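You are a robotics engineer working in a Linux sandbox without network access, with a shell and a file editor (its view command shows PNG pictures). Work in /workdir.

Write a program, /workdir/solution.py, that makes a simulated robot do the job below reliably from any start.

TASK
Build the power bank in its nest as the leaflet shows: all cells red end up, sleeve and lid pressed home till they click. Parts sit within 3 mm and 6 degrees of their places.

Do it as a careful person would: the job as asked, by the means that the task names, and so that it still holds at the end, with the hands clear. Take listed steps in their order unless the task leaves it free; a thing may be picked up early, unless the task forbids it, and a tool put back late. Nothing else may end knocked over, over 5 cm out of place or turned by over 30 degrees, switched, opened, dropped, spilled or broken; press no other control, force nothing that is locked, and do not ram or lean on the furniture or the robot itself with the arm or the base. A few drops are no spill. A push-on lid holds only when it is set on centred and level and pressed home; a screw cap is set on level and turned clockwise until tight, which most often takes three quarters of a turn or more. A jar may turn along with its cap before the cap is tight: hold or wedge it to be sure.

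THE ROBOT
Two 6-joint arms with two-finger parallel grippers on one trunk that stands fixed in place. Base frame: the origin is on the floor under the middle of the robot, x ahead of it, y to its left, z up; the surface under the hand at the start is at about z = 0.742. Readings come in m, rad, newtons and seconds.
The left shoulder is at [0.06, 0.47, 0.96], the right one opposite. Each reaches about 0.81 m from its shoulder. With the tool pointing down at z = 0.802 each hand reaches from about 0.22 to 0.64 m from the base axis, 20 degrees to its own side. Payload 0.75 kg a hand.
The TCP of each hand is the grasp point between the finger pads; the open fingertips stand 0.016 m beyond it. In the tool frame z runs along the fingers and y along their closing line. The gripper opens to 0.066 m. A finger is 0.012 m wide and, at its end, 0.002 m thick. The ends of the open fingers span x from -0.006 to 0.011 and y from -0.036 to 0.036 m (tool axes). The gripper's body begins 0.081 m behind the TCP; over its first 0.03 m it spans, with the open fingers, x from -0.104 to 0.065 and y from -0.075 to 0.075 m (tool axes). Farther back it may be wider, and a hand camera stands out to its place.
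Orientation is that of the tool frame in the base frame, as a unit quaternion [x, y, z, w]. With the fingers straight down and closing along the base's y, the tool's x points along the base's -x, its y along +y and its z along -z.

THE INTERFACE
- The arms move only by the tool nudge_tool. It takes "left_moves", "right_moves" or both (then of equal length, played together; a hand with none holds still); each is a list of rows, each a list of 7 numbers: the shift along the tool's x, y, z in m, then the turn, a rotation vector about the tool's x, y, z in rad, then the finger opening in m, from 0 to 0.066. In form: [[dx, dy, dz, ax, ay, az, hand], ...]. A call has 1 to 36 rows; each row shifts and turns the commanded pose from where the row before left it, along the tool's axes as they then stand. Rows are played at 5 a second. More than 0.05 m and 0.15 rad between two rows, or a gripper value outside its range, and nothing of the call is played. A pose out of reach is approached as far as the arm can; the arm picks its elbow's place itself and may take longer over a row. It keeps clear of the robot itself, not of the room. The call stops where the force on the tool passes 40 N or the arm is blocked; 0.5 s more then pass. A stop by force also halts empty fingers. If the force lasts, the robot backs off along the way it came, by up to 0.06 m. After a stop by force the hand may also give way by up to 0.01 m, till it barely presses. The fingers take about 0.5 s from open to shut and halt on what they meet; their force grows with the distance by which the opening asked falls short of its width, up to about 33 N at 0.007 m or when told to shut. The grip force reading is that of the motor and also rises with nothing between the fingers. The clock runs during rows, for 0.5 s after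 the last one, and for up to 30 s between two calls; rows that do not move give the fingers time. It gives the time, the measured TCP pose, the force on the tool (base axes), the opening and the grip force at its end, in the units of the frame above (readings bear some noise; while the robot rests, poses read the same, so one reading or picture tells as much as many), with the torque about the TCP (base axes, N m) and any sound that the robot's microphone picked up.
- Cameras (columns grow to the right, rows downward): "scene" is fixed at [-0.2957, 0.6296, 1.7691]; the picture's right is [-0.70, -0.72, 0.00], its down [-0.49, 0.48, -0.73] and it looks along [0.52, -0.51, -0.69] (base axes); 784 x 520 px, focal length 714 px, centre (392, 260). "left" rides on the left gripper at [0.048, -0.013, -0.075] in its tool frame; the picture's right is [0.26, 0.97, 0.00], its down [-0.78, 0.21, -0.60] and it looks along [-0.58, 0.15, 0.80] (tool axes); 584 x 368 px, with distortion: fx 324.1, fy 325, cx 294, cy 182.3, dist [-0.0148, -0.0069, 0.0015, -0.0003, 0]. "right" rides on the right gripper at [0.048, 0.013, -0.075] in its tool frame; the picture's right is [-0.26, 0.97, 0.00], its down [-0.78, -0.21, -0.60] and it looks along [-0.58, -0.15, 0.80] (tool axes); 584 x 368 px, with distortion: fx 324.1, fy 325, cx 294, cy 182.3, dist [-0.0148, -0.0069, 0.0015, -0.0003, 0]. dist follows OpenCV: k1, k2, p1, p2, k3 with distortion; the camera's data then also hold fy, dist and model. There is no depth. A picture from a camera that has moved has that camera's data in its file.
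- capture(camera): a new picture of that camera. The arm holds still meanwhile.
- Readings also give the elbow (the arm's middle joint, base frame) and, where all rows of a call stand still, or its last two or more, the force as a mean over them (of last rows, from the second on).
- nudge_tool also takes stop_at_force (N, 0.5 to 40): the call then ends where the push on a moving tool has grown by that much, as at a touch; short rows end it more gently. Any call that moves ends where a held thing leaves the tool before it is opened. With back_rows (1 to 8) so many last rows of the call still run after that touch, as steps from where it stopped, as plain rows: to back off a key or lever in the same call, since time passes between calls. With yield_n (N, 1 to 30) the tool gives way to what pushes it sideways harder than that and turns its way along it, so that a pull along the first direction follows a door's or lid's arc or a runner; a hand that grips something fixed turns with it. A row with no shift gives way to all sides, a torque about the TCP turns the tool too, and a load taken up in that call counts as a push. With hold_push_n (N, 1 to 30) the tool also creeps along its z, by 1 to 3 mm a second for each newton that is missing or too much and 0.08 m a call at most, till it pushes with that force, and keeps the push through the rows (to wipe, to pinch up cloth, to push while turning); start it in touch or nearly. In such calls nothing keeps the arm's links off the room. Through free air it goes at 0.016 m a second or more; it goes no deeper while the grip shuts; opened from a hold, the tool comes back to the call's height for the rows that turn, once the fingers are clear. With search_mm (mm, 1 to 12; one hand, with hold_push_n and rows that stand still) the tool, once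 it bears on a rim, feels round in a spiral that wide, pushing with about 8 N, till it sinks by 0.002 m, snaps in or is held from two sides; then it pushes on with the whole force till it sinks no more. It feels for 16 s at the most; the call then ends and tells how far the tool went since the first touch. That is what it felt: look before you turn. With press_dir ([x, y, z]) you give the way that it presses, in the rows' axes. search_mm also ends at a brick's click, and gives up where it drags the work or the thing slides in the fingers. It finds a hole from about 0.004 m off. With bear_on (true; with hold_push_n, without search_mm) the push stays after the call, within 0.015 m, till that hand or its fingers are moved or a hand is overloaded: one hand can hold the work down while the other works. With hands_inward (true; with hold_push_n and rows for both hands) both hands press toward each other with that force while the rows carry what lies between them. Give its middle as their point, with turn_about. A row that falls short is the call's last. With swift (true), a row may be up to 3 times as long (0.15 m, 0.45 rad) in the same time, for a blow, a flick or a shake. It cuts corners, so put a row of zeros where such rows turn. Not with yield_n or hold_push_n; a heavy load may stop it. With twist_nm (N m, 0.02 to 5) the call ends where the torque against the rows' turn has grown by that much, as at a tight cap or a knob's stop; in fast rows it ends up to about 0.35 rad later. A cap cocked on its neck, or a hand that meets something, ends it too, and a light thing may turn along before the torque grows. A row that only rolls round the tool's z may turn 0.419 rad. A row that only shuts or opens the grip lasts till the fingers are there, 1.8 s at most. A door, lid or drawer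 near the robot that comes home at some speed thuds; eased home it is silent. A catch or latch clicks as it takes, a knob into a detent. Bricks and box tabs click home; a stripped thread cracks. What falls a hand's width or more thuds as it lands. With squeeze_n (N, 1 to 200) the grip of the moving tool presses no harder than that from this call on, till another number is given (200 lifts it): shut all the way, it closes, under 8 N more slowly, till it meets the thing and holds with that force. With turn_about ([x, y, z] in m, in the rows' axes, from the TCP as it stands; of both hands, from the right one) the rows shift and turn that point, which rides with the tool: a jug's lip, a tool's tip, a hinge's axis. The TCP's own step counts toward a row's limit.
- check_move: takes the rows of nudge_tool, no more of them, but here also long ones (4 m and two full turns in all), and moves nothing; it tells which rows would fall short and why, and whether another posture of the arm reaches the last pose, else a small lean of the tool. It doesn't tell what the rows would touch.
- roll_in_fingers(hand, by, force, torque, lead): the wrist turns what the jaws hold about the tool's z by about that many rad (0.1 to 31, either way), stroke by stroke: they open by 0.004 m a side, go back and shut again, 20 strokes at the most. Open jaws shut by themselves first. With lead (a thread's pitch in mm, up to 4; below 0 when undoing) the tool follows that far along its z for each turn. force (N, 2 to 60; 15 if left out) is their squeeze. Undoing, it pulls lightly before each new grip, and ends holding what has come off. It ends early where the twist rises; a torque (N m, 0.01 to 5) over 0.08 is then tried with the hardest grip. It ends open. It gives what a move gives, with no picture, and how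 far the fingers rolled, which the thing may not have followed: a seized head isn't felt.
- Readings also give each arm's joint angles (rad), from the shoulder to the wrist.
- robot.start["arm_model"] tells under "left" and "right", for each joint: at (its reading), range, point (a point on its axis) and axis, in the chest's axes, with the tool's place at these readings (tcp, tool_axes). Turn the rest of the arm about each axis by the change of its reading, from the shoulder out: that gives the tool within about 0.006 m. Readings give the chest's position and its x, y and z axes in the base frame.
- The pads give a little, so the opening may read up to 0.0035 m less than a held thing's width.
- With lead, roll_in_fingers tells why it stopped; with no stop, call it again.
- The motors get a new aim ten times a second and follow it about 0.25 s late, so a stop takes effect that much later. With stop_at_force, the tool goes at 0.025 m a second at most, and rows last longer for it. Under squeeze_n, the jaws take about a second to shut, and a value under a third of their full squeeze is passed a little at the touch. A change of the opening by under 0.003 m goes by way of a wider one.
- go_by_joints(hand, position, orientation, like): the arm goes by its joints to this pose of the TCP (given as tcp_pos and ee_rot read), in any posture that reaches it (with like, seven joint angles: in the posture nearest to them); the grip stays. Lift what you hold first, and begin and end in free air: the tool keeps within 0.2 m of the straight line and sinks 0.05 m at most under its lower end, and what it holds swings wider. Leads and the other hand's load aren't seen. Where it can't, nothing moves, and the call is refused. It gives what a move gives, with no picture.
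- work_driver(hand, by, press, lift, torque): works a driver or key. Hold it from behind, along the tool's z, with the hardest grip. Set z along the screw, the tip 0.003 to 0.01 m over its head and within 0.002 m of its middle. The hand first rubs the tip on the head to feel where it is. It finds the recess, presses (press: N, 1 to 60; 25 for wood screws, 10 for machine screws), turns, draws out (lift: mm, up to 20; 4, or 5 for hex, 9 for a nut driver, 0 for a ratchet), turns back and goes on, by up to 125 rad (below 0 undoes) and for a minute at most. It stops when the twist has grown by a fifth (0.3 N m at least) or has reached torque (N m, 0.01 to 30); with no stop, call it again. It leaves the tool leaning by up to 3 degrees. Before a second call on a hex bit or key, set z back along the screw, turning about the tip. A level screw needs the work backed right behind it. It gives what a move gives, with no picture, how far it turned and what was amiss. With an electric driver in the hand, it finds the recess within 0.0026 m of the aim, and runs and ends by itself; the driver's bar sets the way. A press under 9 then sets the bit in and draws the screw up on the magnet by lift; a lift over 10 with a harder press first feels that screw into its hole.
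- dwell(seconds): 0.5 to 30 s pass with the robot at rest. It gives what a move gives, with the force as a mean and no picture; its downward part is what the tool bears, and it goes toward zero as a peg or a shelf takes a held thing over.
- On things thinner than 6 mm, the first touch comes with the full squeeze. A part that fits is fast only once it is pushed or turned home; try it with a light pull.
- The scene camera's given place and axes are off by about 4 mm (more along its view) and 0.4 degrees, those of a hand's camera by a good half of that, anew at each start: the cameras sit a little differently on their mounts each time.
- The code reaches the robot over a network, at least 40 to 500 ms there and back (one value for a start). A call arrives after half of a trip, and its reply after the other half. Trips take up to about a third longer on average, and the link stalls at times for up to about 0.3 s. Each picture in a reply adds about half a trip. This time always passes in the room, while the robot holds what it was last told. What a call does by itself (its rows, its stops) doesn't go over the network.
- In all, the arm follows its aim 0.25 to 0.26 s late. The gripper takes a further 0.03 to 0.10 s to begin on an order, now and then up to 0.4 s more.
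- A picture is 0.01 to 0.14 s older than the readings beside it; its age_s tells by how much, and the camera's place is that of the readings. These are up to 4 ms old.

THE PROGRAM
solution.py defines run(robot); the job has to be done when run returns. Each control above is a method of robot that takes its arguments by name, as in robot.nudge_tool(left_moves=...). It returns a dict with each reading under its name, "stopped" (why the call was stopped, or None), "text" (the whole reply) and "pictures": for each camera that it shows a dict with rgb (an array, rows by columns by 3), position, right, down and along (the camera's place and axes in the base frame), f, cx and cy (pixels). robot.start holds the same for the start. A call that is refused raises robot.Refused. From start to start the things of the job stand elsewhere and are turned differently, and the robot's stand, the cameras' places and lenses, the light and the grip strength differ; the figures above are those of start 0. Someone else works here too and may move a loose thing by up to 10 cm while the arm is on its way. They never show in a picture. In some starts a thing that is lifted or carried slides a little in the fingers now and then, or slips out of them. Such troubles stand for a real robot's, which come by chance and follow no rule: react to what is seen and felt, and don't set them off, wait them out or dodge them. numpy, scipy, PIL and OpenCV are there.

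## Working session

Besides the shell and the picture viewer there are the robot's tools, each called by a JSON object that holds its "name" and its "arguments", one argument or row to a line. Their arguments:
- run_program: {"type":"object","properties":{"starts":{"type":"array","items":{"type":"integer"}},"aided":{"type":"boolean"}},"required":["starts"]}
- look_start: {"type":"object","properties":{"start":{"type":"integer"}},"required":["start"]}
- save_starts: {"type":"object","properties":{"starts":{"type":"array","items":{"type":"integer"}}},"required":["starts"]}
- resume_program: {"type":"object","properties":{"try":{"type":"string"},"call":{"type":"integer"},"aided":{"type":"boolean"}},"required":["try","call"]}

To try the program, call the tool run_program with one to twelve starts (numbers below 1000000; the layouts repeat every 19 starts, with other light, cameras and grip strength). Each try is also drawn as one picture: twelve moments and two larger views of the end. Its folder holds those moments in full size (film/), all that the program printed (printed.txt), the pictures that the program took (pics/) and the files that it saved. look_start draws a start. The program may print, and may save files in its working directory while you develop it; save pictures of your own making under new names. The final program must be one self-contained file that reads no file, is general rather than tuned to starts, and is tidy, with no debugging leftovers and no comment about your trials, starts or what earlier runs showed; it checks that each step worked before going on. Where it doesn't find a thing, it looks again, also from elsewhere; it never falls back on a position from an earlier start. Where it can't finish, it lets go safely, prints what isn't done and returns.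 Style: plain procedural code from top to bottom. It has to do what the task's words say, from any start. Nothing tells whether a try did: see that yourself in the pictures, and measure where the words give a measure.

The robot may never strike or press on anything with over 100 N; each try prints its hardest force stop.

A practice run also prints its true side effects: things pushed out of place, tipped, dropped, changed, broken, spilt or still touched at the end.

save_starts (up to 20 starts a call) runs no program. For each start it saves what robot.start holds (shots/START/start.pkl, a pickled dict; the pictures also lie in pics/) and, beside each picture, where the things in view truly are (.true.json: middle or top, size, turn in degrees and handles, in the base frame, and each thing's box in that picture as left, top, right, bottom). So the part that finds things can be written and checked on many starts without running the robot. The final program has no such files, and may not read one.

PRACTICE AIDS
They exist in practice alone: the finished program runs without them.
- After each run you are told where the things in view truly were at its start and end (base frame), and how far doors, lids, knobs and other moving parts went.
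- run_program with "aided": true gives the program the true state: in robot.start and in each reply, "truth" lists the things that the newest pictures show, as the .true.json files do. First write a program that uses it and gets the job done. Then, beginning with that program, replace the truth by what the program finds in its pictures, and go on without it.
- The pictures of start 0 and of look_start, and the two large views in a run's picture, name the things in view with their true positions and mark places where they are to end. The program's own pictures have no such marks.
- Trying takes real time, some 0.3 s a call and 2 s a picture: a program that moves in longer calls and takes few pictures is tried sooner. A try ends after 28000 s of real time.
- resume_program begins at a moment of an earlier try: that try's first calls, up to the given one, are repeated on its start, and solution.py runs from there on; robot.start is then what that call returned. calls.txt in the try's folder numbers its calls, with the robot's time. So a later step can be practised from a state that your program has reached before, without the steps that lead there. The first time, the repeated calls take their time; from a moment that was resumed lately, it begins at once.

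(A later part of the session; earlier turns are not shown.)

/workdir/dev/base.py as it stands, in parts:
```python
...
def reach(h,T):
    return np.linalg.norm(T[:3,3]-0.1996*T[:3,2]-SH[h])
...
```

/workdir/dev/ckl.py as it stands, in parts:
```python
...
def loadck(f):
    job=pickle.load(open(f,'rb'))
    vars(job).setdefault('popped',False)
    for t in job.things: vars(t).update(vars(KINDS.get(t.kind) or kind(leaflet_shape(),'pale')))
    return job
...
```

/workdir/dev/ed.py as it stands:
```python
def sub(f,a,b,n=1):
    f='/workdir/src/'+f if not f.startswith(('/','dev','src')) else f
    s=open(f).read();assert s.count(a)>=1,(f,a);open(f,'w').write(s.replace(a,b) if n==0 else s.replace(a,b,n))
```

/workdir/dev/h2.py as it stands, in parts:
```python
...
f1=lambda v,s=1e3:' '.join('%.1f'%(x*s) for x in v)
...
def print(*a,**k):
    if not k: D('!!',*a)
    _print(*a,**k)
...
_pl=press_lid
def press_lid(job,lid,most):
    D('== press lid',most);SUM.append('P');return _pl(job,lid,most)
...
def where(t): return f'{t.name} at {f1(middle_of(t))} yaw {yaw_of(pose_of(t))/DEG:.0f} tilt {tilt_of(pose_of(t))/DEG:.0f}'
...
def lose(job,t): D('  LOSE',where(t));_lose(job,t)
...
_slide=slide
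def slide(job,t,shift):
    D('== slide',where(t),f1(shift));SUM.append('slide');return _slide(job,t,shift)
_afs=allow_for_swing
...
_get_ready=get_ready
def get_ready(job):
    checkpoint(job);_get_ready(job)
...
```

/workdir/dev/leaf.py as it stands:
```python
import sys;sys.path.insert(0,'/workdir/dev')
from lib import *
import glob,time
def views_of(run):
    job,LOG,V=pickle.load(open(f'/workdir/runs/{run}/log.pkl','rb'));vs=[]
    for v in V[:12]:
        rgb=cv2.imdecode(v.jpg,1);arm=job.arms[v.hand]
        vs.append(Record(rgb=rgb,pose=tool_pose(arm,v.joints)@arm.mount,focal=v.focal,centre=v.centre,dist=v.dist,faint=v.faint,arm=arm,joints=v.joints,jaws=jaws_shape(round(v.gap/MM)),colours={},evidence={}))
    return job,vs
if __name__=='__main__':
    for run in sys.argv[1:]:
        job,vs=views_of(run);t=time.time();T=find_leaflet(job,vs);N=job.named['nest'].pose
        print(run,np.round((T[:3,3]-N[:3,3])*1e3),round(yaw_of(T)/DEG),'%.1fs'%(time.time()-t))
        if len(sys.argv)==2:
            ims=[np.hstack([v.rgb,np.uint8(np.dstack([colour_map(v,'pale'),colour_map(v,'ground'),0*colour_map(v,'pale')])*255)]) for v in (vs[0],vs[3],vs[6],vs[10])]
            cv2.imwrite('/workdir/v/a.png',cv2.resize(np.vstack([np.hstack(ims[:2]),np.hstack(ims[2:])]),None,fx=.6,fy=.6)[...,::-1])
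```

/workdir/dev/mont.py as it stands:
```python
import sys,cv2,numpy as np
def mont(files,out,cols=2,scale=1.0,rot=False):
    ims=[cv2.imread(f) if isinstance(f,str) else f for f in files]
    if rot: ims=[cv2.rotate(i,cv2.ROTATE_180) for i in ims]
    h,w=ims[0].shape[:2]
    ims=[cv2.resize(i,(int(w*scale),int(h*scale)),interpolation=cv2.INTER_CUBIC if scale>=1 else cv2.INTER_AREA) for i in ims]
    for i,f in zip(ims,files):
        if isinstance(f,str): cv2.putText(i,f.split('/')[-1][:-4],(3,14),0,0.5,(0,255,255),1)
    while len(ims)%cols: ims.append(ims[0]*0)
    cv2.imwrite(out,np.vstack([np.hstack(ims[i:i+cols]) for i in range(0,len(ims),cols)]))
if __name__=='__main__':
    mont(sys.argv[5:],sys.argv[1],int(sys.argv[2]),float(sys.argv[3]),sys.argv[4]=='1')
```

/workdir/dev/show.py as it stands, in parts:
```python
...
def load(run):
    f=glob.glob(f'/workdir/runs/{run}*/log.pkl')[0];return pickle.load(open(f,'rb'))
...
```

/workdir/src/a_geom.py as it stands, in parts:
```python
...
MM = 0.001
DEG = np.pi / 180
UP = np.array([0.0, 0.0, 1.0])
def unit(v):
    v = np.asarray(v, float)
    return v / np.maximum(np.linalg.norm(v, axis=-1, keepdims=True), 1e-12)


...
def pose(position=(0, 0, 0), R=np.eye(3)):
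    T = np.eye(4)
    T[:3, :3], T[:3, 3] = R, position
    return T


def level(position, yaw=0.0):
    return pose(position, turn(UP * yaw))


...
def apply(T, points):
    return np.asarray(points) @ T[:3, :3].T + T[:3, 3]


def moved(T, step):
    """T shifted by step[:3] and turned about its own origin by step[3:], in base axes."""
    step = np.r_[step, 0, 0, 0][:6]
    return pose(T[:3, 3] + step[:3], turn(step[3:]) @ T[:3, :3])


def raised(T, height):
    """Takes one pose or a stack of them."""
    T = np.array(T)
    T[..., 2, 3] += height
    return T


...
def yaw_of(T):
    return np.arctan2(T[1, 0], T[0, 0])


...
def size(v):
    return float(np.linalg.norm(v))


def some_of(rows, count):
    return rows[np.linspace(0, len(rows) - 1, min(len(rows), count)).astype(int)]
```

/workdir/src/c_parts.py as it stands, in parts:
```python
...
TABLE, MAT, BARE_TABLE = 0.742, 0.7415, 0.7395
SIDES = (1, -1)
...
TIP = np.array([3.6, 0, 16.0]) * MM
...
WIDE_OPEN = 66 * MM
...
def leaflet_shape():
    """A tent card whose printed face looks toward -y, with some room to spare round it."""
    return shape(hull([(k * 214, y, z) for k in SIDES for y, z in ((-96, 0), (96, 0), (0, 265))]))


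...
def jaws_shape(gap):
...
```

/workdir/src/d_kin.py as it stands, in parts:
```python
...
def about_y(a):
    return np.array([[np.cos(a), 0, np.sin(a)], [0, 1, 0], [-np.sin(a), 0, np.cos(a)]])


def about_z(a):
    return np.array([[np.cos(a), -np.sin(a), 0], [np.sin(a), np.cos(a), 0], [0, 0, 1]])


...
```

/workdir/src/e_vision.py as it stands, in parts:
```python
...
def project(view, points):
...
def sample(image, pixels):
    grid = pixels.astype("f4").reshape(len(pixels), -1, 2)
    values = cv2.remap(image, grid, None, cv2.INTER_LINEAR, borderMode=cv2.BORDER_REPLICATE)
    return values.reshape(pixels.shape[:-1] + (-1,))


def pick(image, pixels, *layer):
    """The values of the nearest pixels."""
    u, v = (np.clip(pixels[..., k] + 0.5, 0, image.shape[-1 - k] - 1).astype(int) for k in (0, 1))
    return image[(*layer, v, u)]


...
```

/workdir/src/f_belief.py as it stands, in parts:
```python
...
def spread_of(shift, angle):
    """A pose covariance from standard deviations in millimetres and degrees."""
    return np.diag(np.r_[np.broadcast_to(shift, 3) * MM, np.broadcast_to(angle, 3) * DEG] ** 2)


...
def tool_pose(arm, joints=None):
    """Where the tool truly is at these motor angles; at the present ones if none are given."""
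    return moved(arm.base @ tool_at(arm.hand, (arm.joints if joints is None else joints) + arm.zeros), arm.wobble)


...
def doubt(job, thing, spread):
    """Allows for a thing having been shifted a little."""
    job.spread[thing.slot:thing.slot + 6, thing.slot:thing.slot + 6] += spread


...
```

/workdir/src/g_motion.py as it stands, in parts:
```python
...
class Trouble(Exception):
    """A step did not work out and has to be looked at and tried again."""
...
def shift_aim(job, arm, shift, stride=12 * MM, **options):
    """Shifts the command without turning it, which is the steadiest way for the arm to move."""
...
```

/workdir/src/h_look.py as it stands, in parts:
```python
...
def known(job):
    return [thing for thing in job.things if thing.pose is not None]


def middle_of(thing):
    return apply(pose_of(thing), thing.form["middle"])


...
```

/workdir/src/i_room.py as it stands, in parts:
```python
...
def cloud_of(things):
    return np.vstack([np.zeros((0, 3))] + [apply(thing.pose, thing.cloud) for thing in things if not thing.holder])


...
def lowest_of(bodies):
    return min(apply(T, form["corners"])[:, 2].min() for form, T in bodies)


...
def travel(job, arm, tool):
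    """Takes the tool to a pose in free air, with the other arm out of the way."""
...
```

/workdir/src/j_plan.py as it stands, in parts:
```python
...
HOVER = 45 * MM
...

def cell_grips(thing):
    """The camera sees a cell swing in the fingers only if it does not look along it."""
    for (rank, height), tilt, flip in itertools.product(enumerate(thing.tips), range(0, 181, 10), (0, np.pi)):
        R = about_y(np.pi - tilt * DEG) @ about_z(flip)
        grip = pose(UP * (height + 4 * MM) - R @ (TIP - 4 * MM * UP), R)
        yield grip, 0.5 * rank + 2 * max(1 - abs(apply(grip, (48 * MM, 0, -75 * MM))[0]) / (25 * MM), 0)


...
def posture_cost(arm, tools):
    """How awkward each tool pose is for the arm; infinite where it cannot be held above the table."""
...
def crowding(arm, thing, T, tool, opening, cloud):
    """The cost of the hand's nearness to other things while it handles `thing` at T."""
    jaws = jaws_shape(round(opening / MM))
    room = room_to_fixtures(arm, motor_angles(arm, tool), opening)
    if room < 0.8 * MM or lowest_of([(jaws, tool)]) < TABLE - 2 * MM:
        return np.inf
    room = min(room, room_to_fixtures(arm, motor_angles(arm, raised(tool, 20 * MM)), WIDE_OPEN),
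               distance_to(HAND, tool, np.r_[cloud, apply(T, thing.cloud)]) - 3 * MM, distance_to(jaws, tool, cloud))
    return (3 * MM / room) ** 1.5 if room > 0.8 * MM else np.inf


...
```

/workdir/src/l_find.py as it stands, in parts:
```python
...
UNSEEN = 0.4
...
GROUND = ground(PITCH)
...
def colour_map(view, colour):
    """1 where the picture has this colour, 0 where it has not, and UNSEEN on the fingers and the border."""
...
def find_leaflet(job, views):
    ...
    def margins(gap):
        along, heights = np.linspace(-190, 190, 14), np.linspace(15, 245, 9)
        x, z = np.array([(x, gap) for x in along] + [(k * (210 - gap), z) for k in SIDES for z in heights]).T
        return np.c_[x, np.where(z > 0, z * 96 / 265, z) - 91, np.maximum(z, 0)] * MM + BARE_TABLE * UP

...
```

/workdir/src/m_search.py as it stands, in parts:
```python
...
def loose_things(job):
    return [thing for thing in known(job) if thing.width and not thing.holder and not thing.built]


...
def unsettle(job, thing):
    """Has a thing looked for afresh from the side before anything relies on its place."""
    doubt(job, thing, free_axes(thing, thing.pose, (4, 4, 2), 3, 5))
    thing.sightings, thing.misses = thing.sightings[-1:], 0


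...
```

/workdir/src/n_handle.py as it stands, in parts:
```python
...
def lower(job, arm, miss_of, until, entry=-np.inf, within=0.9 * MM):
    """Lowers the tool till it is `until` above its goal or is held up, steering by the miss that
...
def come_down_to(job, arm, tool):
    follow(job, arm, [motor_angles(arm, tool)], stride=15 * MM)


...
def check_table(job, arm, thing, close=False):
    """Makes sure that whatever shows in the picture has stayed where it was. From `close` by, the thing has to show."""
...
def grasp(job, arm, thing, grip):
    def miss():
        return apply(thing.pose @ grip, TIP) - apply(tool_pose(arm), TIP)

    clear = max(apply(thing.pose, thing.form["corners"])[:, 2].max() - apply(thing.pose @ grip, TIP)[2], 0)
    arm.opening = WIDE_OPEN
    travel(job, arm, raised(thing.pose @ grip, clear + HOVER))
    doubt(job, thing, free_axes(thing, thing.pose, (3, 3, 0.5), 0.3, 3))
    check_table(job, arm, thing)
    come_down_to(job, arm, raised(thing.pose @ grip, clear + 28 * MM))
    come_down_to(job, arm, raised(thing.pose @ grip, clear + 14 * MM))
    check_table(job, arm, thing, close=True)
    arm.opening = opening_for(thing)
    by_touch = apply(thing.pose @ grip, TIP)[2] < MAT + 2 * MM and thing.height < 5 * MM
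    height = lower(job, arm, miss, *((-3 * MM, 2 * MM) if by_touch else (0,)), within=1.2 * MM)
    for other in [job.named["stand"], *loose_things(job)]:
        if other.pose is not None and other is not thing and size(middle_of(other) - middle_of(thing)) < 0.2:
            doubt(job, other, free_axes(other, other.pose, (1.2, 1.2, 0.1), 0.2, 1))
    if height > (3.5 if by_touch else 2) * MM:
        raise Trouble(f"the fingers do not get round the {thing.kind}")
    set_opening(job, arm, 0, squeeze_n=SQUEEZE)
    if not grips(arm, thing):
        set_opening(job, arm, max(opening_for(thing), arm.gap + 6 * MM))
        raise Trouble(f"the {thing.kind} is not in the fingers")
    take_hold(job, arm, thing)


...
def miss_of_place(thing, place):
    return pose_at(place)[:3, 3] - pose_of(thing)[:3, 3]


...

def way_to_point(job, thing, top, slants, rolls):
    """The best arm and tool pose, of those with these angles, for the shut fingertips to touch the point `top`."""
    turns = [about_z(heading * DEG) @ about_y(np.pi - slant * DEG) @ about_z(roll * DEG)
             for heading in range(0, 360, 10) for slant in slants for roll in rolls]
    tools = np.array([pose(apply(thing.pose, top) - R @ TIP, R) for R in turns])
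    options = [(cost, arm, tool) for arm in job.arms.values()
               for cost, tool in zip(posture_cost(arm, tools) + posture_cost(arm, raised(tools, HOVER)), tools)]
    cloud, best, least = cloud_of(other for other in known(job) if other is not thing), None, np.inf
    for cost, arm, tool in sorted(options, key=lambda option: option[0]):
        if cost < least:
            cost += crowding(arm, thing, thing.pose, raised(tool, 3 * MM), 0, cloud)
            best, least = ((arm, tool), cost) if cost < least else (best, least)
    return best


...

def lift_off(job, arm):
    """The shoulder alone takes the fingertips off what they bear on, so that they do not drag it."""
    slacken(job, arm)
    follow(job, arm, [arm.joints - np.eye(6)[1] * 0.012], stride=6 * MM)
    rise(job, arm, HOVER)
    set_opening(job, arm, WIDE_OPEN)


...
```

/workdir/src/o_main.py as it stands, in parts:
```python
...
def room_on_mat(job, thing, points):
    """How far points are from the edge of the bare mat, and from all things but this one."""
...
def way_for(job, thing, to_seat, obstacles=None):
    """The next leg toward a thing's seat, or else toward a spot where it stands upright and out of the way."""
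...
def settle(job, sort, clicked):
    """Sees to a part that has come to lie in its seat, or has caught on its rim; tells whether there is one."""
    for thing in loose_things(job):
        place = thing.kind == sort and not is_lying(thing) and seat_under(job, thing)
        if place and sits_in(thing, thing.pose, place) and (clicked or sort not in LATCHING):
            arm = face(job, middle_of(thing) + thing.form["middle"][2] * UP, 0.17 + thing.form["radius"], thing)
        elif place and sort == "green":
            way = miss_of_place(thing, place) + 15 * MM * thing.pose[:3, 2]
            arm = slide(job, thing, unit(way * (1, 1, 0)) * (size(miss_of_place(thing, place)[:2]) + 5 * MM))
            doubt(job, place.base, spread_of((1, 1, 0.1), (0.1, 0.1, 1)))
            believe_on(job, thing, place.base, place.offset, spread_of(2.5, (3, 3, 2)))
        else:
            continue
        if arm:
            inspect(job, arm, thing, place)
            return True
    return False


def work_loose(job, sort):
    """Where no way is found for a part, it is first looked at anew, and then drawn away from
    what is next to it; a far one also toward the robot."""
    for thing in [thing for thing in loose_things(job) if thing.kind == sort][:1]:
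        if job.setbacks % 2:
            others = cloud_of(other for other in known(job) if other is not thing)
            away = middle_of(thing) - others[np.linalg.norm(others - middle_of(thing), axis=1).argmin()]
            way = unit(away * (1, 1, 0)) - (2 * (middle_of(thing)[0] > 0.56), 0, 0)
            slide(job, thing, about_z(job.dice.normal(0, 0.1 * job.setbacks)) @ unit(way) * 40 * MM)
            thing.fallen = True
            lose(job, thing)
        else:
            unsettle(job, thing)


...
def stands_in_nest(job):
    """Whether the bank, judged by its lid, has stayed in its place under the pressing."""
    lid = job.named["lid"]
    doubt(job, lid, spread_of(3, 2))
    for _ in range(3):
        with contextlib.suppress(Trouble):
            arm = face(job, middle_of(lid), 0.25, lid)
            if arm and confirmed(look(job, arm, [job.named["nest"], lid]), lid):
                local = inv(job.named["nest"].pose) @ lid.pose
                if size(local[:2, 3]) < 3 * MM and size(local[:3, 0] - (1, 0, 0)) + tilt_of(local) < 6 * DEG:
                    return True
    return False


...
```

View /workdir/v/a.png

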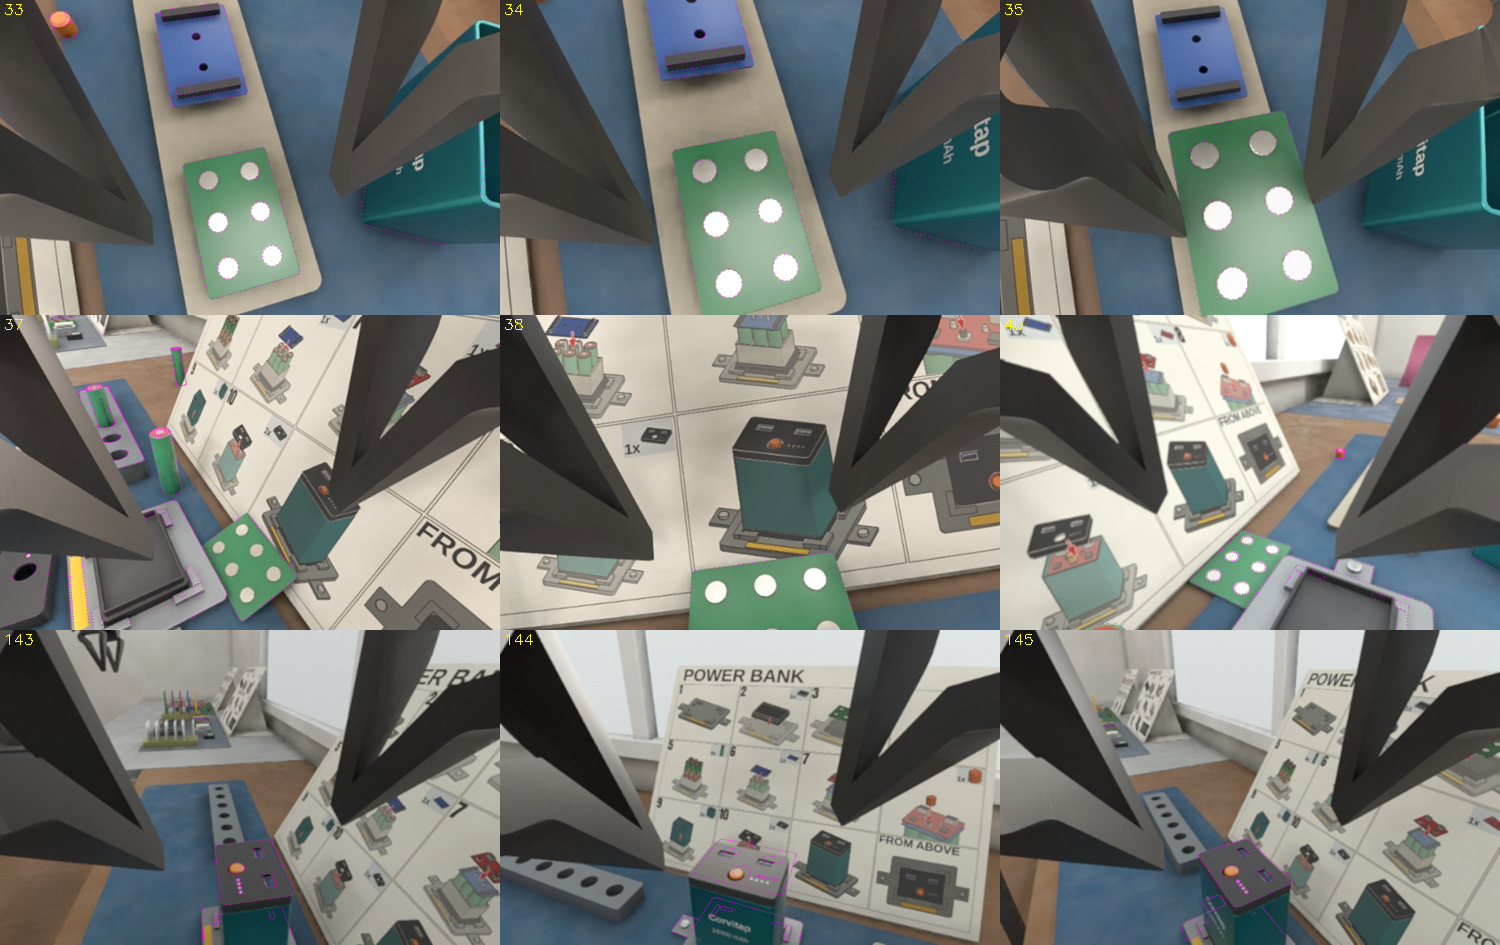

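```bash
cd /workdir; sed -n 85,150p src/b_shape.py
```

```text
    for corners in form["solids"]:
        for a, b, c in corners[ConvexHull(corners).simplices]:
            n = int(max(size(b - a), size(c - a), size(c - b)) / pitch) + 1
            i, j = np.triu_indices(n + 1)
            points.append(a + np.outer(i / n, b - a) + np.outer(1 - j / n, c - a))
    points = np.vstack(points)
    return points[np.unique(np.floor(points / pitch), axis=0, return_index=True)[1]]


def shape(pieces):
    """Gathers pieces into arrays. An edge row is: point, tangent, inward, inside, weight."""
    of = {kind: [data for k, data in pieces if k == kind] for kind in ("edges", "under", "solid", "flanks")}
    solids = [corners for _, corners in of["solid"]]
    corners = np.vstack(solids)
    middle = (corners.min(axis=0) + corners.max(axis=0)) / 2
    return {"edges": np.vstack(of["edges"] or [np.zeros((0, 11))]), "under": of["under"], "flanks": of["flanks"],
            "planes": np.vstack([planes for planes, _ in of["solid"]]),
            "first": np.cumsum([0] + [len(planes) for planes, _ in of["solid"][:-1]]),
            "solids": solids, "corners": corners, "low": corners.min(axis=0), "high": corners.max(axis=0),
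            "middle": middle, "radius": np.linalg.norm(corners - middle, axis=1).max()}


def edges_seen_from(form, eye):
    """A shape's edge rows together with its flanks as they stand for an eye in the shape's frame."""
    rows = [form["edges"]] + (form["under"] if eye[2] < 20 * MM else [])
    for x, y, length, width, radius, z0, z1, inside, weight in form["flanks"]:
        centres = (x, y) + np.array(CORNERS) * (length / 2 - radius, width / 2 - radius) - eye[:2]
        away = np.linalg.norm(centres, axis=1)
        ahead = np.arctan2(y - eye[1], x - eye[0])
        n = int((z1 - z0) / (2.3 * MM) + 0.3)
        if size((x, y) - eye[:2]) < 0.55 * np.hypot(length, width) or n == 0:
            continue
        for side in (1, -1):
            bearing = wrap(np.arctan2(centres[:, 1], centres[:, 0]) - ahead)
            bearing += side * np.arcsin(np.minimum(radius / away, 1))
            k = np.argmax(side * bearing)
            normal = side * np.array([-np.sin(ahead + bearing[k]), np.cos(ahead + bearing[k])])
            row = np.r_[eye[:2] + centres[k] + radius * normal, 0, UP, -normal, 0, inside, weight]
            rows.append(np.tile(row, (n, 1)))
            rows[-1][:, 2] = z0 + (z1 - z0) * (np.arange(n) + 0.8) / (n + 0.6)
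    return np.vstack(rows)


def resting(form, R):
    """The pose in which a shape that is turned by R rests on the ground, its middle over the origin."""
    return pose(-np.r_[(R @ form["middle"])[:2], (form["corners"] @ R[2]).min()], R)


def hidden(form, T, eye, points, grow=-0.08 * MM):
    """Which points the shape at T hides from the eye."""
    planes, first = form["planes"], form["first"]
    normals = planes[:, :3] @ T[:3, :3].T
    room = planes[:, 3] + grow - normals @ (eye - T[:3, 3])
    speed = (points - eye) @ normals.T
    at = room / np.where(np.abs(speed) < 1e-12, 1e-12, speed)
    enters = np.maximum.reduceat(np.where(speed < 0, at, 0), first, axis=1)
    leaves = np.minimum.reduceat(np.where(speed >= 0, at, 1), first, axis=1)
    return (np.maximum(enters, 0) < np.minimum(leaves, 1)).any(axis=1)


def distance_to(form, T, points, most=30 * MM):
    """About how near the points come to the shape at T; negative if one lies inside."""
    local = apply(inv(T), points)
    near = local[((local > form["low"] - most) & (local < form["high"] + most)).all(axis=1)]
    outside = near @ form["planes"][:, :3].T - form["planes"][:, 3]
    return np.maximum.reduceat(outside, form["first"], axis=1).min(initial=most)
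```

```bash
cd /workdir; cat > /tmp/e.py <<'EOF'
import sys; sys.path.insert(0,'dev')
from ed import sub
s=open('src/n_handle.py').read()
a,b=s.index('def way_to_point'),s.index('def lift_off')
s=s[:a]+'''def way_to_point(job, thing, top, way, slants, rolls):
    """The best arm and tool pose, of those with these angles, for the shut fingertips to touch the point
    `top` of a thing and to go on by the offsets `way`."""
    turns = [about_z(heading * DEG) @ about_y(np.pi - slant * DEG) @ about_z(roll * DEG)
             for heading in range(0, 360, 10) for slant in slants for roll in rolls]
    tools = np.array([pose(apply(thing.pose, top) - R @ TIP, R) for R in turns])
    options = [(cost, arm, tool) for arm in job.arms.values() for cost, tool in zip(
        posture_cost(arm, pose(way[-1]) @ tools) + posture_cost(arm, raised(tools, HOVER)), tools)]
    cloud, best, least = cloud_of(other for other in known(job) if other is not thing), None, np.inf
    for cost, arm, tool in sorted(options, key=lambda option: option[0]):
        for offset in way:
            if cost < least:
                cost += crowding(arm, thing, moved(thing.pose, offset), moved(tool, offset + 3 * MM * UP), 0, cloud)
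        best, least = ((arm, tool), cost) if cost < least else (best, least)
    return best


def point_at(job, thing, top, way=np.zeros((1, 3))):
    """Takes the shut fingertips to just over the point `top` of a thing; gives the arm."""
    found = (way_to_point(job, thing, top, way, range(0, 31, 15), (0, 180))
             or way_to_point(job, thing, top, way, range(20, 71, 10), range(0, 360, 30)))
    if not found:
        raise Trouble(f"the fingers cannot get at the {thing.kind}")
    arm, tool = found
    arm.opening = WIDE_OPEN
    travel(job, arm, raised(tool, HOVER))
    check_table(job, arm, thing)
    arm.opening = 0
    come_down_to(job, arm, raised(pose(apply(thing.pose, top) - tool[:3, :3] @ TIP, tool[:3, :3]), 18 * MM))
    lower(job, arm, lambda: apply(thing.pose, top) - apply(tool_pose(arm), TIP), 3.5 * MM, 3.5 * MM, 1.5 * MM)
    return arm


'''+s[b:]
a,b=s.index('def slide(job'),s.index('def press_lid')
s=s[:a]+'''def slide(job, thing, shifts):
    """Drags a thing with the fingertips, which press on it anew before each of the shifts; gives the arm."""
    points, way = apply(thing.pose, thing.cloud) - middle_of(thing), np.cumsum([np.zeros(3), *shifts], axis=0)
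    top = thing.cloud[np.argmax(points[:, 2] - np.linalg.norm(points[:, :2], axis=1))]
    arm = point_at(job, thing, top, way)
    for offset, shift in zip(way, shifts):
        lower(job, arm, lambda: apply(thing.pose, top) + offset - apply(tool_pose(arm), TIP), -12 * MM, np.inf)
        shift_aim(job, arm, shift, stride=3 * MM)
    lift_off(job, arm)
    return arm


'''+s[b:]
open('src/n_handle.py','w').write(s)
sub('src/o_main.py','arm = slide(job, thing, unit(way * (1, 1, 0)) * (size(miss_of_place(thing, place)[:2]) + 5 * MM))',
 'arm = slide(job, thing, [unit(way * (1, 1, 0)) * (size(miss_of_place(thing, place)[:2]) + 5 * MM)])')
s=open('src/o_main.py').read()
a,b=s.index('def work_loose'),s.index('def get_ready')
s=s[:a]+'''def way_out(job, thing):
    """Shifts, along two lines at most, that take a thing past what is round it to more room and within easy reach."""
    body, cloud = apply(thing.pose, thing.form["corners"]), cloud_of(other for other in known(job) if other is not thing)
    cloud = cloud[(cloud[:, 2] < body[:, 2].max() + 3 * MM) & (np.linalg.norm(cloud - middle_of(thing), axis=1) < 0.2)]
    sides = ConvexHull(body[:, :2]).equations
    outside = cloud[:, :2] @ sides[:, :2].T + sides[:, 2]

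    def room(offset):
        return (outside - sides[:, :2] @ offset[:2]).max(axis=1).min(initial=3 * MM)

    steps = [25 * MM * about_z(heading * DEG)[:, 0] for heading in range(0, 360, 15)]
    ways = [[first] * m + [second] * n for first in steps for second in steps for m in range(4) for n in (1, 2)]
    ends = np.array([sum(way) for way in ways])
    gains = np.minimum(room_on_mat(job, thing, some_of(body, 16) + ends[:, None]).min(axis=1), 40 * MM)
    gains -= 0.5 * np.maximum(np.abs(middle_of(thing)[0] + ends[:, 0] - 0.4) - 0.1, 0)
    gains += job.dice.normal(0, 0.5 * MM * job.setbacks, len(ways)) - [4 * MM * len(way) for way in ways]
    for k in np.argsort(-gains):
        if all(room(offset) > room(np.zeros(3)) - 1.5 * MM for offset in np.cumsum(np.repeat(ways[k], 3, 0) / 3, 0)):
            return ways[k]
    raise Trouble(f"the {thing.kind} is hemmed in")


def work_loose(job, sort):
    """Where no way is found for a part, it is in turn looked at anew, and drawn to a better place."""
    for thing in [thing for thing in loose_things(job) if thing.kind == sort][:1]:
        if job.setbacks % 2:
            slide(job, thing, way_out(job, thing))
            thing.fallen = True
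            lose(job, thing)
        else:
            unsettle(job, thing)


'''+s[b:]
open('src/o_main.py','w').write(s)
sub('src/o_main.py','''    doubt(job, lid, spread_of(3, 2))
''','')
sub('dev/h2.py',"f1(shift));SUM.append('slide')","np.round(np.array(shift)[:,:2]*1e3).tolist());SUM.append('slide')")
EOF
python /tmp/e.py; cat > /tmp/t.py <<'EOF'
import sys;sys.path.insert(0,'/workdir/dev')
from ckl import *
for f,n in (('060_start103/ck_0174','green'),('060_start103/ck_0207','green'),('060_start103/ck_0247','green'),('059_start79/ck_1123','cell 2')):
  job=loadck(f'/workdir/runs/{f}.pkl');t=job.named[n]
  for sb in (1,3,5):
    job.setbacks=sb;t0=time.time();w=way_out(job,t);t1=time.time()
    points, way = apply(t.pose, t.cloud) - middle_of(t), np.cumsum([np.zeros(3), *w], axis=0)
    top = t.cloud[np.argmax(points[:, 2] - np.linalg.norm(points[:, :2], axis=1))]
    r=way_to_point(job,t,top,way,range(0, 31, 15), (0, 180)) or way_to_point(job, t, top, way, range(20, 71, 10), range(0, 360, 30))
    print(f,np.round(np.array(w)[:,:2]*1e3).tolist(),'%.1f %.1f'%(t1-t0,time.time()-t1),r and (r[0].hand,r[1][:3,2]))
EOF
python /tmp/t.py
```

```text
060_start103/ck_0174 [[-13.0, -22.0]] 0.3 0.1 ('right', array([ 0.49,  0.09, -0.87]))
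060_start103/ck_0174 [[-13.0, -22.0]] 0.1 0.1 ('right', array([ 0.49,  0.09, -0.87]))
060_start103/ck_0174 [[-12.0, 22.0]] 0.1 0.1 ('right', array([ 0.5 ,  0.  , -0.87]))
060_start103/ck_0207 [[-13.0, -22.0]] 0.3 0.1 ('right', array([ 0.49,  0.09, -0.87]))
060_start103/ck_0207 [[-13.0, -22.0]] 0.1 0.1 ('right', array([ 0.49,  0.09, -0.87]))
060_start103/ck_0207 [[-12.0, 22.0]] 0.0 0.1 ('right', array([ 0.5 ,  0.  , -0.87]))
060_start103/ck_0247 [[-13.0, -22.0]] 0.3 0.1 ('right', array([ 0.49,  0.09, -0.87]))
060_start103/ck_0247 [[-13.0, -22.0]] 0.1 0.1 ('right', array([ 0.49,  0.09, -0.87]))
060_start103/ck_0247 [[-13.0, -22.0]] 0.1 0.1 ('right', array([ 0.49,  0.09, -0.87]))
059_start79/ck_1123 [[-24.0, 6.0], [-24.0, 6.0], [-24.0, 6.0], [-25.0, 0.0], [-25.0, 0.0]] 0.0 0.2 None
059_start79/ck_1123 [[-24.0, 6.0], [-24.0, 6.0], [-24.0, 6.0], [-25.0, 0.0], [-25.0, 0.0]] 0.0 0.2 None
059_start79/ck_1123 [[-24.0, 6.0], [-24.0, 6.0], [-24.0, 6.0], [-25.0, 0.0], [-25.0, 0.0]] 0.0 0.2 None
```

```bash
cd /workdir; cat > /tmp/e.py <<'EOF'
s=open('src/o_main.py').read()
a,b=s.index('def way_out'),s.index('def work_loose')
s=s[:a]+'''def clutter_on_mat(job):
    """Points where the mat is covered by something."""
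    outline = cv2.convexHull(np.argwhere(job.mat)[:, ::-1])
    covered = cv2.fillConvexPoly(np.zeros(job.mat.shape, "u1"), outline, 1) & ~job.mat
    return GROUND[cv2.erode(covered, np.ones((3, 3))) > 0]


def way_out(job, thing):
    """Shifts, along two lines at most, that take a thing past what is round it to where the
    hand, which widens like a funnel, has more room and an easy reach."""
    body, middle = apply(thing.pose, thing.form["corners"]), middle_of(thing)
    clouds = [cloud_of([other]) for other in known(job) if other is not thing] + [clutter_on_mat(job)]
    clouds = [cloud[np.linalg.norm(cloud - middle, axis=1) < 0.25] for cloud in clouds]
    sides, around = ConvexHull(body[:, :2]).equations, some_of(np.vstack(clouds), 2000)
    outside = [cloud[cloud[:, 2] < body[:, 2].max() + 3 * MM, :2] @ sides[:, :2].T + sides[:, 2] for cloud in clouds]

    @lru_cache(None)
    def rooms(x, y):
        return np.array([(part - sides[:, :2] @ (x, y)).max(axis=1).min(initial=0) for part in outside if len(part)])

    def gain(way):
        end = middle + sum(way)
        funnel = np.linalg.norm(around[:, :2] - end[:2], axis=1) - 0.6 * np.minimum(around[:, 2] - TABLE, 0.1)
        return funnel.min(initial=thing.width / 2 + 25 * MM) - 0.5 * max(abs(end[0] - 0.4) - 0.1, 0) - 2 * MM * len(way)

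    steps = [25 * MM * about_z(heading * DEG)[:, 0] for heading in range(0, 360, 15)]
    ways = [[first] * m + [second] * n for first in steps for second in steps for m in range(4) for n in (1, 2)]
    for way in sorted(ways, key=lambda way: job.dice.normal(-gain(way), 0.3 * MM * job.setbacks)):
        if all((rooms(x, y) > rooms(0, 0) - 3 * MM).all() for x, y, _ in np.cumsum(np.repeat(way, 3, 0) / 3, 0)):
            return way
    raise Trouble(f"the {thing.kind} is hemmed in")


'''+s[b:]
open('src/o_main.py','w').write(s)
EOF
python /tmp/e.py; cat >> /tmp/t.py <<'EOF'
job=loadck('/workdir/runs/060_start103/ck_0174.pkl');t=job.named['green'];job.setbacks=1
w=way_out(job,t);im=np.zeros((700,700,3),'u1');P=lambda p:(int(350-(p[1]+.05)*1300),int(500-(p[0]-.4)*1300-100))
for p in GROUND[job.mat]: cv2.circle(im,P(p),4,(120,60,0),-1)
for p in clutter_on_mat(job): cv2.circle(im,P(p),4,(0,0,200),-1)
for p in cloud_of(known(job)): 
    if p[2]<.77: cv2.circle(im,P(p),1,(200,200,200),-1)
for p in apply(t.pose,t.cloud)+sum(w): cv2.circle(im,P(p),1,(0,255,0),-1)
cv2.imwrite('/workdir/v/a.png',im[100:600])
t.pose=moved(t.pose,sum(w));l=way_for(job,t,True);print(l and l.cost)
EOF
python /tmp/t.py
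```

```text
060_start103/ck_0174 [[-0.0, -25.0]] 0.3 0.1 ('right', array([ 0.5 ,  0.  , -0.87]))
060_start103/ck_0174 [[-0.0, -25.0]] 0.3 0.1 ('right', array([ 0.5 ,  0.  , -0.87]))
060_start103/ck_0174 [[-0.0, -25.0]] 0.3 0.1 ('right', array([ 0.5 ,  0.  , -0.87]))
060_start103/ck_0207 [[0.0, 25.0]] 0.3 0.0 ('right', array([ 0.49,  0.09, -0.87]))
060_start103/ck_0207 [[0.0, 25.0]] 0.4 0.1 ('right', array([ 0.49,  0.09, -0.87]))
060_start103/ck_0207 [[0.0, 25.0]] 0.4 0.1 ('right', array([ 0.49,  0.09, -0.87]))
060_start103/ck_0247 [[-0.0, -25.0]] 0.3 0.1 ('right', array([ 0.5 ,  0.  , -0.87]))
060_start103/ck_0247 [[-0.0, -25.0]] 0.3 0.1 ('right', array([ 0.5 ,  0.  , -0.87]))
060_start103/ck_0247 [[-0.0, -25.0]] 0.4 0.1 ('right', array([ 0.5 ,  0.  , -0.87]))
059_start79/ck_1123 [[13.0, 22.0], [13.0, 22.0], [13.0, 22.0], [-22.0, 12.0], [-22.0, 12.0]] 0.3 0.3 None
059_start79/ck_1123 [[13.0, 22.0], [13.0, 22.0], [13.0, 22.0], [-22.0, 12.0], [-22.0, 12.0]] 0.3 0.3 None
059_start79/ck_1123 [[13.0, 22.0], [13.0, 22.0], [13.0, 22.0], [-22.0, 12.0], [-22.0, 12.0]] 0.3 0.3 None
None
```

View /workdir/v/a.png

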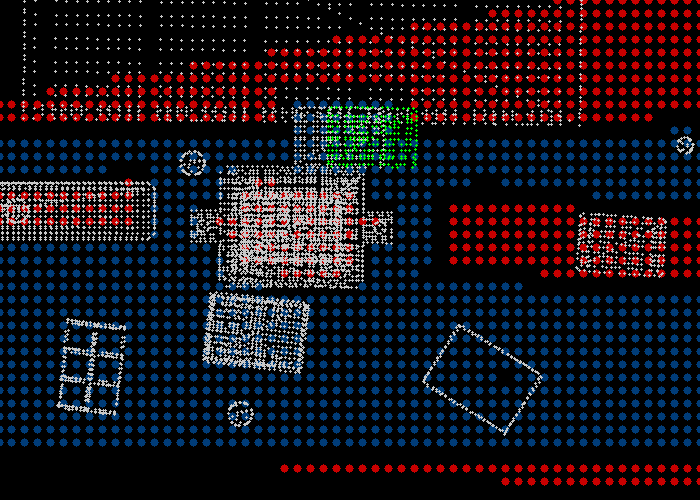

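```bash
cd /workdir; cat > /tmp/e.py <<'EOF'
import sys; sys.path.insert(0,'dev')
from ed import sub
sub('src/o_main.py','''    outline = cv2.convexHull(np.argwhere(job.mat)[:, ::-1])
    covered = cv2.fillConvexPoly(np.zeros(job.mat.shape, "u1"), outline, 1) & ~job.mat
''','''    outlines, _ = cv2.findContours(np.uint8(job.mat), cv2.RETR_EXTERNAL, cv2.CHAIN_APPROX_SIMPLE)
    whole = cv2.convexHull(max(outlines, key=cv2.contourArea))
    covered = cv2.fillConvexPoly(np.zeros(job.mat.shape, "u1"), whole, 1) & ~job.mat
''')
sub('src/o_main.py','for m in range(4) for n in (1, 2)]','for m in range(5) for n in (1, 2)]')
EOF
python /tmp/e.py; python /tmp/t.py
```

```text
060_start103/ck_0174 [[-0.0, -25.0]] 0.4 0.1 ('right', array([ 0.5 ,  0.  , -0.87]))
060_start103/ck_0174 [[-0.0, -25.0]] 0.4 0.1 ('right', array([ 0.5 ,  0.  , -0.87]))
060_start103/ck_0174 [[-0.0, -25.0]] 0.4 0.1 ('right', array([ 0.5 ,  0.  , -0.87]))
060_start103/ck_0207 [[0.0, 25.0]] 0.4 0.0 ('right', array([ 0.49,  0.09, -0.87]))
060_start103/ck_0207 [[0.0, 25.0]] 0.4 0.0 ('right', array([ 0.49,  0.09, -0.87]))
060_start103/ck_0207 [[0.0, 25.0]] 0.4 0.0 ('right', array([ 0.49,  0.09, -0.87]))
060_start103/ck_0247 [[0.0, 25.0]] 0.4 0.0 ('right', array([ 0.49,  0.09, -0.87]))
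060_start103/ck_0247 [[0.0, 25.0]] 0.4 0.0 ('right', array([ 0.49,  0.09, -0.87]))
060_start103/ck_0247 [[0.0, 25.0]] 0.4 0.0 ('right', array([ 0.49,  0.09, -0.87]))
059_start79/ck_1123 [[-22.0, 12.0], [-22.0, 12.0], [-22.0, 12.0], [-22.0, 12.0], [-12.0, 22.0], [-12.0, 22.0]] 0.3 0.2 ('left', array([ 0.38, -0.66, -0.64]))
059_start79/ck_1123 [[-22.0, 12.0], [-22.0, 12.0], [-22.0, 12.0], [-22.0, 12.0], [-12.0, 22.0], [-12.0, 22.0]] 0.4 0.2 ('left', array([ 0.38, -0.66, -0.64]))
059_start79/ck_1123 [[-22.0, 12.0], [-22.0, 12.0], [-22.0, 12.0], [-22.0, 12.0], [-12.0, 22.0], [-12.0, 22.0]] 0.4 0.2 ('left', array([ 0.38, -0.66, -0.64]))
None
```

```bash
cd /workdir; cat > /tmp/t2.py <<'EOF'
import sys;sys.path.insert(0,'/workdir/dev')
from ckl import *
job=loadck('/workdir/runs/060_start103/ck_0174.pkl');t=job.named['green'];job.setbacks=1
L=job.named['leaflet'];print(L.pose[:3,3],job.named['nest'].pose[:3,3],middle_of(t))
T0=t.pose
around=np.vstack([cloud_of(o for o in known(job) if o is not t),clutter_on_mat(job)])
for d in ((0,0),(0,-25),(0,-100),(-15,-100),(-25,-100),(-35,-100),(-25,-125),(-25,-75),(-25,75)):
    t.pose=moved(T0,np.r_[d,0]*MM);end=middle_of(t)
    f=np.linalg.norm(around[:,:2]-end[:2],axis=1)-0.6*np.minimum(around[:,2]-TABLE,.1)
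    l=way_for(job,t,True);print(d,'funnel %.0f'%(f.min()*1e3),np.round(around[f.argmin()],3),l and round(l.cost,1))
v=pickle.load(open('/workdir/runs/060_start103/log.pkl','rb'))[2]
def vw(i):
    x=v[i];return Record(rgb=cv2.imdecode(x.jpg,1),pose=x.pose,focal=x.focal,centre=x.centre,dist=x.dist)
ims=[]
for i in (38,40,41,44):
    w=vw(i);im=w.rgb[...,::-1].copy();Lp=v[i].poses['leaflet']
    for y,c in ((-96,(255,0,255)),(-86,(0,0,255))):
      for p in project(w,apply(Lp,np.c_[np.arange(-210,211,6),np.full(71,y),np.zeros(71)]*MM)): cv2.circle(im,tuple(p.astype(int)),1,c,-1)
    ims.append(im[::-1,::-1])
cv2.imwrite('/workdir/v/a.png',np.vstack([np.hstack(ims[:2]),np.hstack(ims[2:])]))
EOF
python /tmp/t2.py
```

```text
[ 0.63 -0.01  0.74] [ 0.46 -0.01  0.75] [ 0.52 -0.04  0.74]
(0, 0) funnel -11 [ 0.57 -0.04  0.84] None
(0, -25) funnel -11 [ 0.57 -0.07  0.84] None
(0, -100) funnel -12 [ 0.57 -0.15  0.84] None
(-15, -100) funnel 3 [ 0.57 -0.15  0.84] None
(-25, -100) funnel 13 [ 0.57 -0.15  0.84] None
(-35, -100) funnel 20 [ 0.47 -0.14  0.74] None
(-25, -125) funnel 13 [ 0.57 -0.17  0.84] None
(-25, -75) funnel 13 [ 0.57 -0.12  0.84] None
(-25, 75) funnel -8 [0.5  0.06 0.81] None
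```

View /workdir/v/a.png

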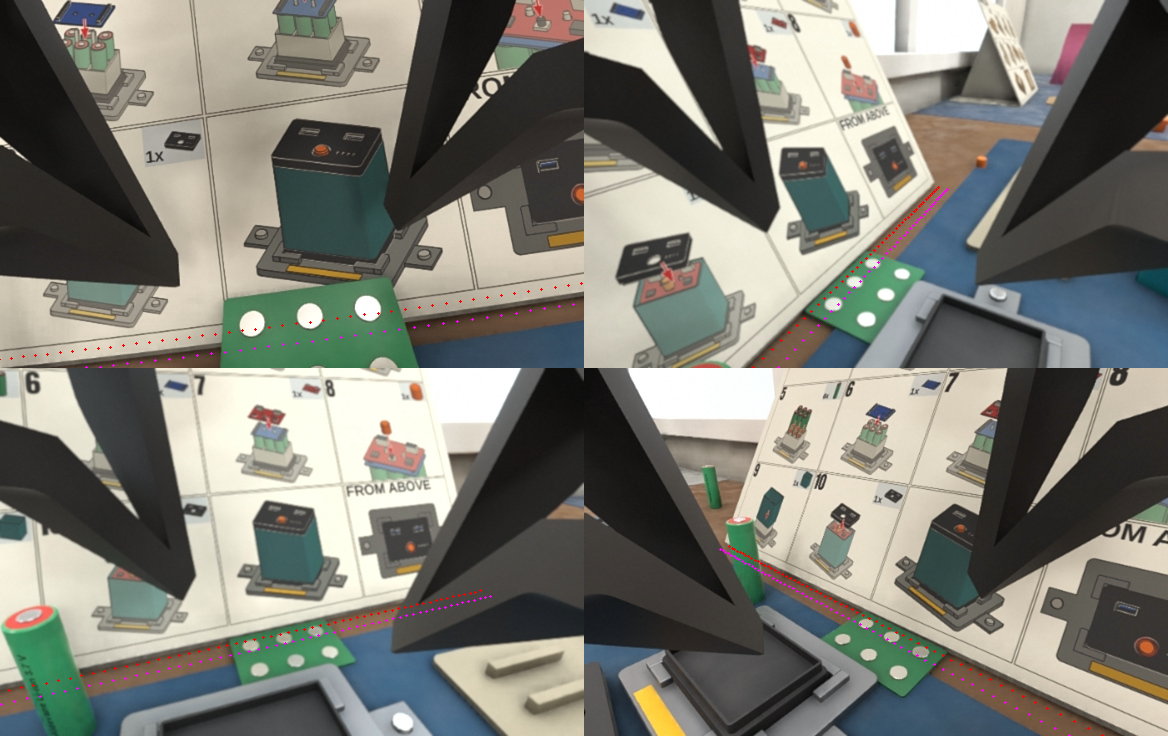

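```bash
cd /workdir; cat > /tmp/t2.py <<'EOF'
import sys;sys.path.insert(0,'/workdir/dev')
from lib import *
from leaf import views_of
from scipy.optimize import minimize
def pts(p,gap):
    x0,y0,yaw,z0,slope,half,top=p
    along,h=np.linspace(-190,190,40),np.linspace(15,top-20,20)
    x,z=np.array([(x,gap) for x in along]+[(k*(half-gap),z) for k in SIDES for z in h]+[(x,top-gap) for x in along[::2]]).T
    return apply(level((x0*MM,y0*MM,BARE_TABLE),yaw*DEG),np.c_[x,z*slope/100-96,z+z0]*MM)
def sc(p,vs,gap):
    s=0
    for v in vs:
        a,b=(project(v,pts(p,k*gap))[None] for k in SIDES)
        st=np.linalg.norm(sample(v.f,a)-sample(v.f,b),axis=-1)
        ok=(pick(colour_map(v,'pale'),b)!=np.float32(UNSEEN))*(pick(colour_map(v,'pale'),a)==1)
        s+=(ok*np.minimum(st/60,1)).sum()
    return -s
for run,tr in (('060_start103',174),('060_start104',171),('060_start96',172),('060_start112',176),('059_start80',174)):
    job,vs=views_of(run)
    V=pickle.load(open(f'/workdir/runs/{run}/log.pkl','rb'))[2]
    for x in V[12::4][:25]: vs.append(Record(rgb=cv2.imdecode(x.jpg,1),pose=tool_pose(job.arms[x.hand],x.joints)@job.arms[x.hand].mount,focal=x.focal,centre=x.centre,dist=x.dist,arm=job.arms[x.hand],jaws=jaws_shape(round(x.gap/MM)),colours={}))
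    for v in vs: v.f=v.rgb.astype('f4')
    L=job.named['leaflet'].pose;N=job.named['nest'].pose;p=np.array([L[0,3]*1e3+5,L[1,3]*1e3,yaw_of(L)/DEG,2,36,210,265.])
    for gap in (6,4,2.5,1.5):
        p=minimize(sc,p,args=(vs,gap),method='Nelder-Mead',options=dict(initial_simplex=np.vstack([p,p+np.diag([gap,gap,.5,gap,2,gap,2*gap])]),maxfev=350)).x
    print(run,tr,np.round(p-np.r_[N[:2,3]*1e3,0,0,0,0,0],1),'was',np.round((L[0,3]-N[0,3])*1e3))
EOF
python /tmp/t2.py; grep -h -A8 -i '"leaflet"' shots/0/pics/*scene.true.json 2>/dev/null | tr -d ' \n' | cut -c1-300
```

```text
060_start103 174 [178.5  -6.1 -90.5   2.6  55.5 211.  264.3] was 177.0
060_start104 171 [169.6 -58.  -91.9   5.4  57.6 210.5 260. ] was 169.0
060_start96 172 [172.6 -54.3 -89.9   4.9  57.3 211.3 261.2] was 170.0
060_start112 176 [177.  -18.2 -89.5   5.   57.1 210.9 261.5] was 176.0
059_start80 174 [173.9   1.  -89.5   4.   57.1 210.9 262.6] was 175.0
{"time_s":0.0,"things":[{"name":"bottomcap","centre":[0.288,-0.068,0.749],"size":[0.076,0.054,0.013],"yaw":90.0,"tilt":0,"foot_top_z":[0.742,0.755],"box":[423,302,470,340]},{"name":"greencontactboard","centre":[0.411,-0.188,0.756],"size":[0.068,0.046,0.003],"yaw":-93.0,"tilt":0,"foot_top_z":[0.755,0
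```

```bash
cd /workdir; cat > /tmp/e.py <<'EOF'
import sys; sys.path.insert(0,'dev')
from ed import sub
sub('src/c_parts.py','((-96, 0), (96, 0), (0, 265))','((-100, 0), (96, 0), (52, 266))')
sub('src/c_parts.py','A tent card whose','A leaning card whose')
sub('src/l_find.py','''np.c_[x, np.where(z > 0, z * 96 / 265, z) - 91, np.maximum(z, 0)] * MM + BARE_TABLE * UP''','''np.c_[x, 0.572 * z - 96, z + 4.5] * MM + BARE_TABLE * UP''')
sub('src/l_find.py','(k * (210 - gap), z)','(k * (211 - gap), z)')
sub('src/j_plan.py','''lowest_of([(jaws, tool)]) < TABLE - 2 * MM:''','''lowest_of([(jaws, tool)]) < TABLE - (5 if is_thin(thing) else 2) * MM:''')
sub('src/j_plan.py','''def cell_grips(thing):''','''def is_thin(thing):
    """Whether a thing is so thin that, to pick it off the table, the fingertips have to touch that."""
    return thing.height < 5 * MM


def cell_grips(thing):''')
sub('src/n_handle.py','MAT + 2 * MM and thing.height < 5 * MM','MAT + 2 * MM and is_thin(thing)')
sub('src/o_main.py','- 0.6 * np.minimum(around[:, 2] - TABLE, 0.1)','- 0.7 * np.minimum(around[:, 2] - TABLE, 0.09)')
EOF
python /tmp/e.py; grep -n "height < 5" src/*.py;  R=$(for r in runs/0{33,39,58,59,60}_*; do [ -f $r/log.pkl ] && basename $r; done); python dev/leaf.py $R 2>&1 | awk '{printf "%s | ", $0} END {print ""}' | sed 's/_start/_/g; s/  */ /g; s/ [0-9.]*s |/ |/g; s/ -[89]\.\]/]/g; s/ -10\.\]/]/g'; cat > /tmp/t2.py <<'EOF'
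import sys;sys.path.insert(0,'/workdir/dev')
from ckl import *
job=loadck('/workdir/runs/060_start103/ck_0174.pkl');t=job.named['green'];job.setbacks=1
T0=t.pose;print(np.round(np.array(way_out(job,t))*1e3))
around=np.vstack([cloud_of(o for o in known(job) if o is not t),clutter_on_mat(job)])
for d in ((0,0),(0,-25),(0,-100),(-15,-100),(-25,-100),(-35,-100),(-25,-75)):
    t.pose=moved(T0,np.r_[d,0]*MM);end=middle_of(t)
    f=np.linalg.norm(around[:,:2]-end[:2],axis=1)-0.7*np.minimum(around[:,2]-TABLE,.09)
    l=way_for(job,t,True);print(d,'funnel %.0f'%(f.min()*1e3),np.round(around[f.argmin()],3),l and round(l.cost,1))
EOF
python /tmp/t2.py
```

```text
src/j_plan.py:31:    return thing.height < 5 * MM
033_10 [181. 8.] -91 | 033_11 [174. -21.] -88 | 033_12 [176. -0.] -90 | 033_16 [173. -5.] -91 | 033_6 [183. -1.] -90 | 033_9 [174. -54.] -91 | 039_41 [169. 24.] -92 | 039_49 [173. -24.] -88 | 039_51 [177. -1.] -90 | 039_52 [173. -5.] -91 | 039_53 [167. 17.] -90 | 039_57 [173. -7.] -92 | 058_62 [175. -1.] -91 | 058_70 [175. 2.] -91 | 058_71 [173. -5.] -91 | 058_72 [167. 15.] -89 | 058_75 [172. 1.] -91 | 058_76 [173. -6.] -91 | 059_78 [179. -13.] -90 | 059_79 [171. 25.] -91 | 059_80 [173. 2.] -89 | 059_82 [180. -0.] -91 | 059_86 [182. 8.] -90 | 059_87 [177. -21.] -88 | 059_88 [175. -1.] -90 | 060_102 [174. 43.] -89 | 060_103 [178. -5.] -91 | 060_104 [171. -58.] -92 | 060_112 [178. -18.] -89 | 060_96 [175. -53.] -90 | 060_98 [168. 23.] -91 | 
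[[ -0. -25.   0.]]
(0, 0) funnel -2 [ 0.58 -0.05  0.83] None
(0, -25) funnel -2 [ 0.58 -0.07  0.83] None
(0, -100) funnel -3 [ 0.58 -0.14  0.83] None
(-15, -100) funnel 12 [ 0.58 -0.14  0.83] None
(-25, -100) funnel 22 [ 0.58 -0.14  0.83] 8.5
(-35, -100) funnel 20 [ 0.47 -0.14  0.74] 6.0
(-25, -75) funnel 22 [ 0.58 -0.12  0.83] 8.1
```

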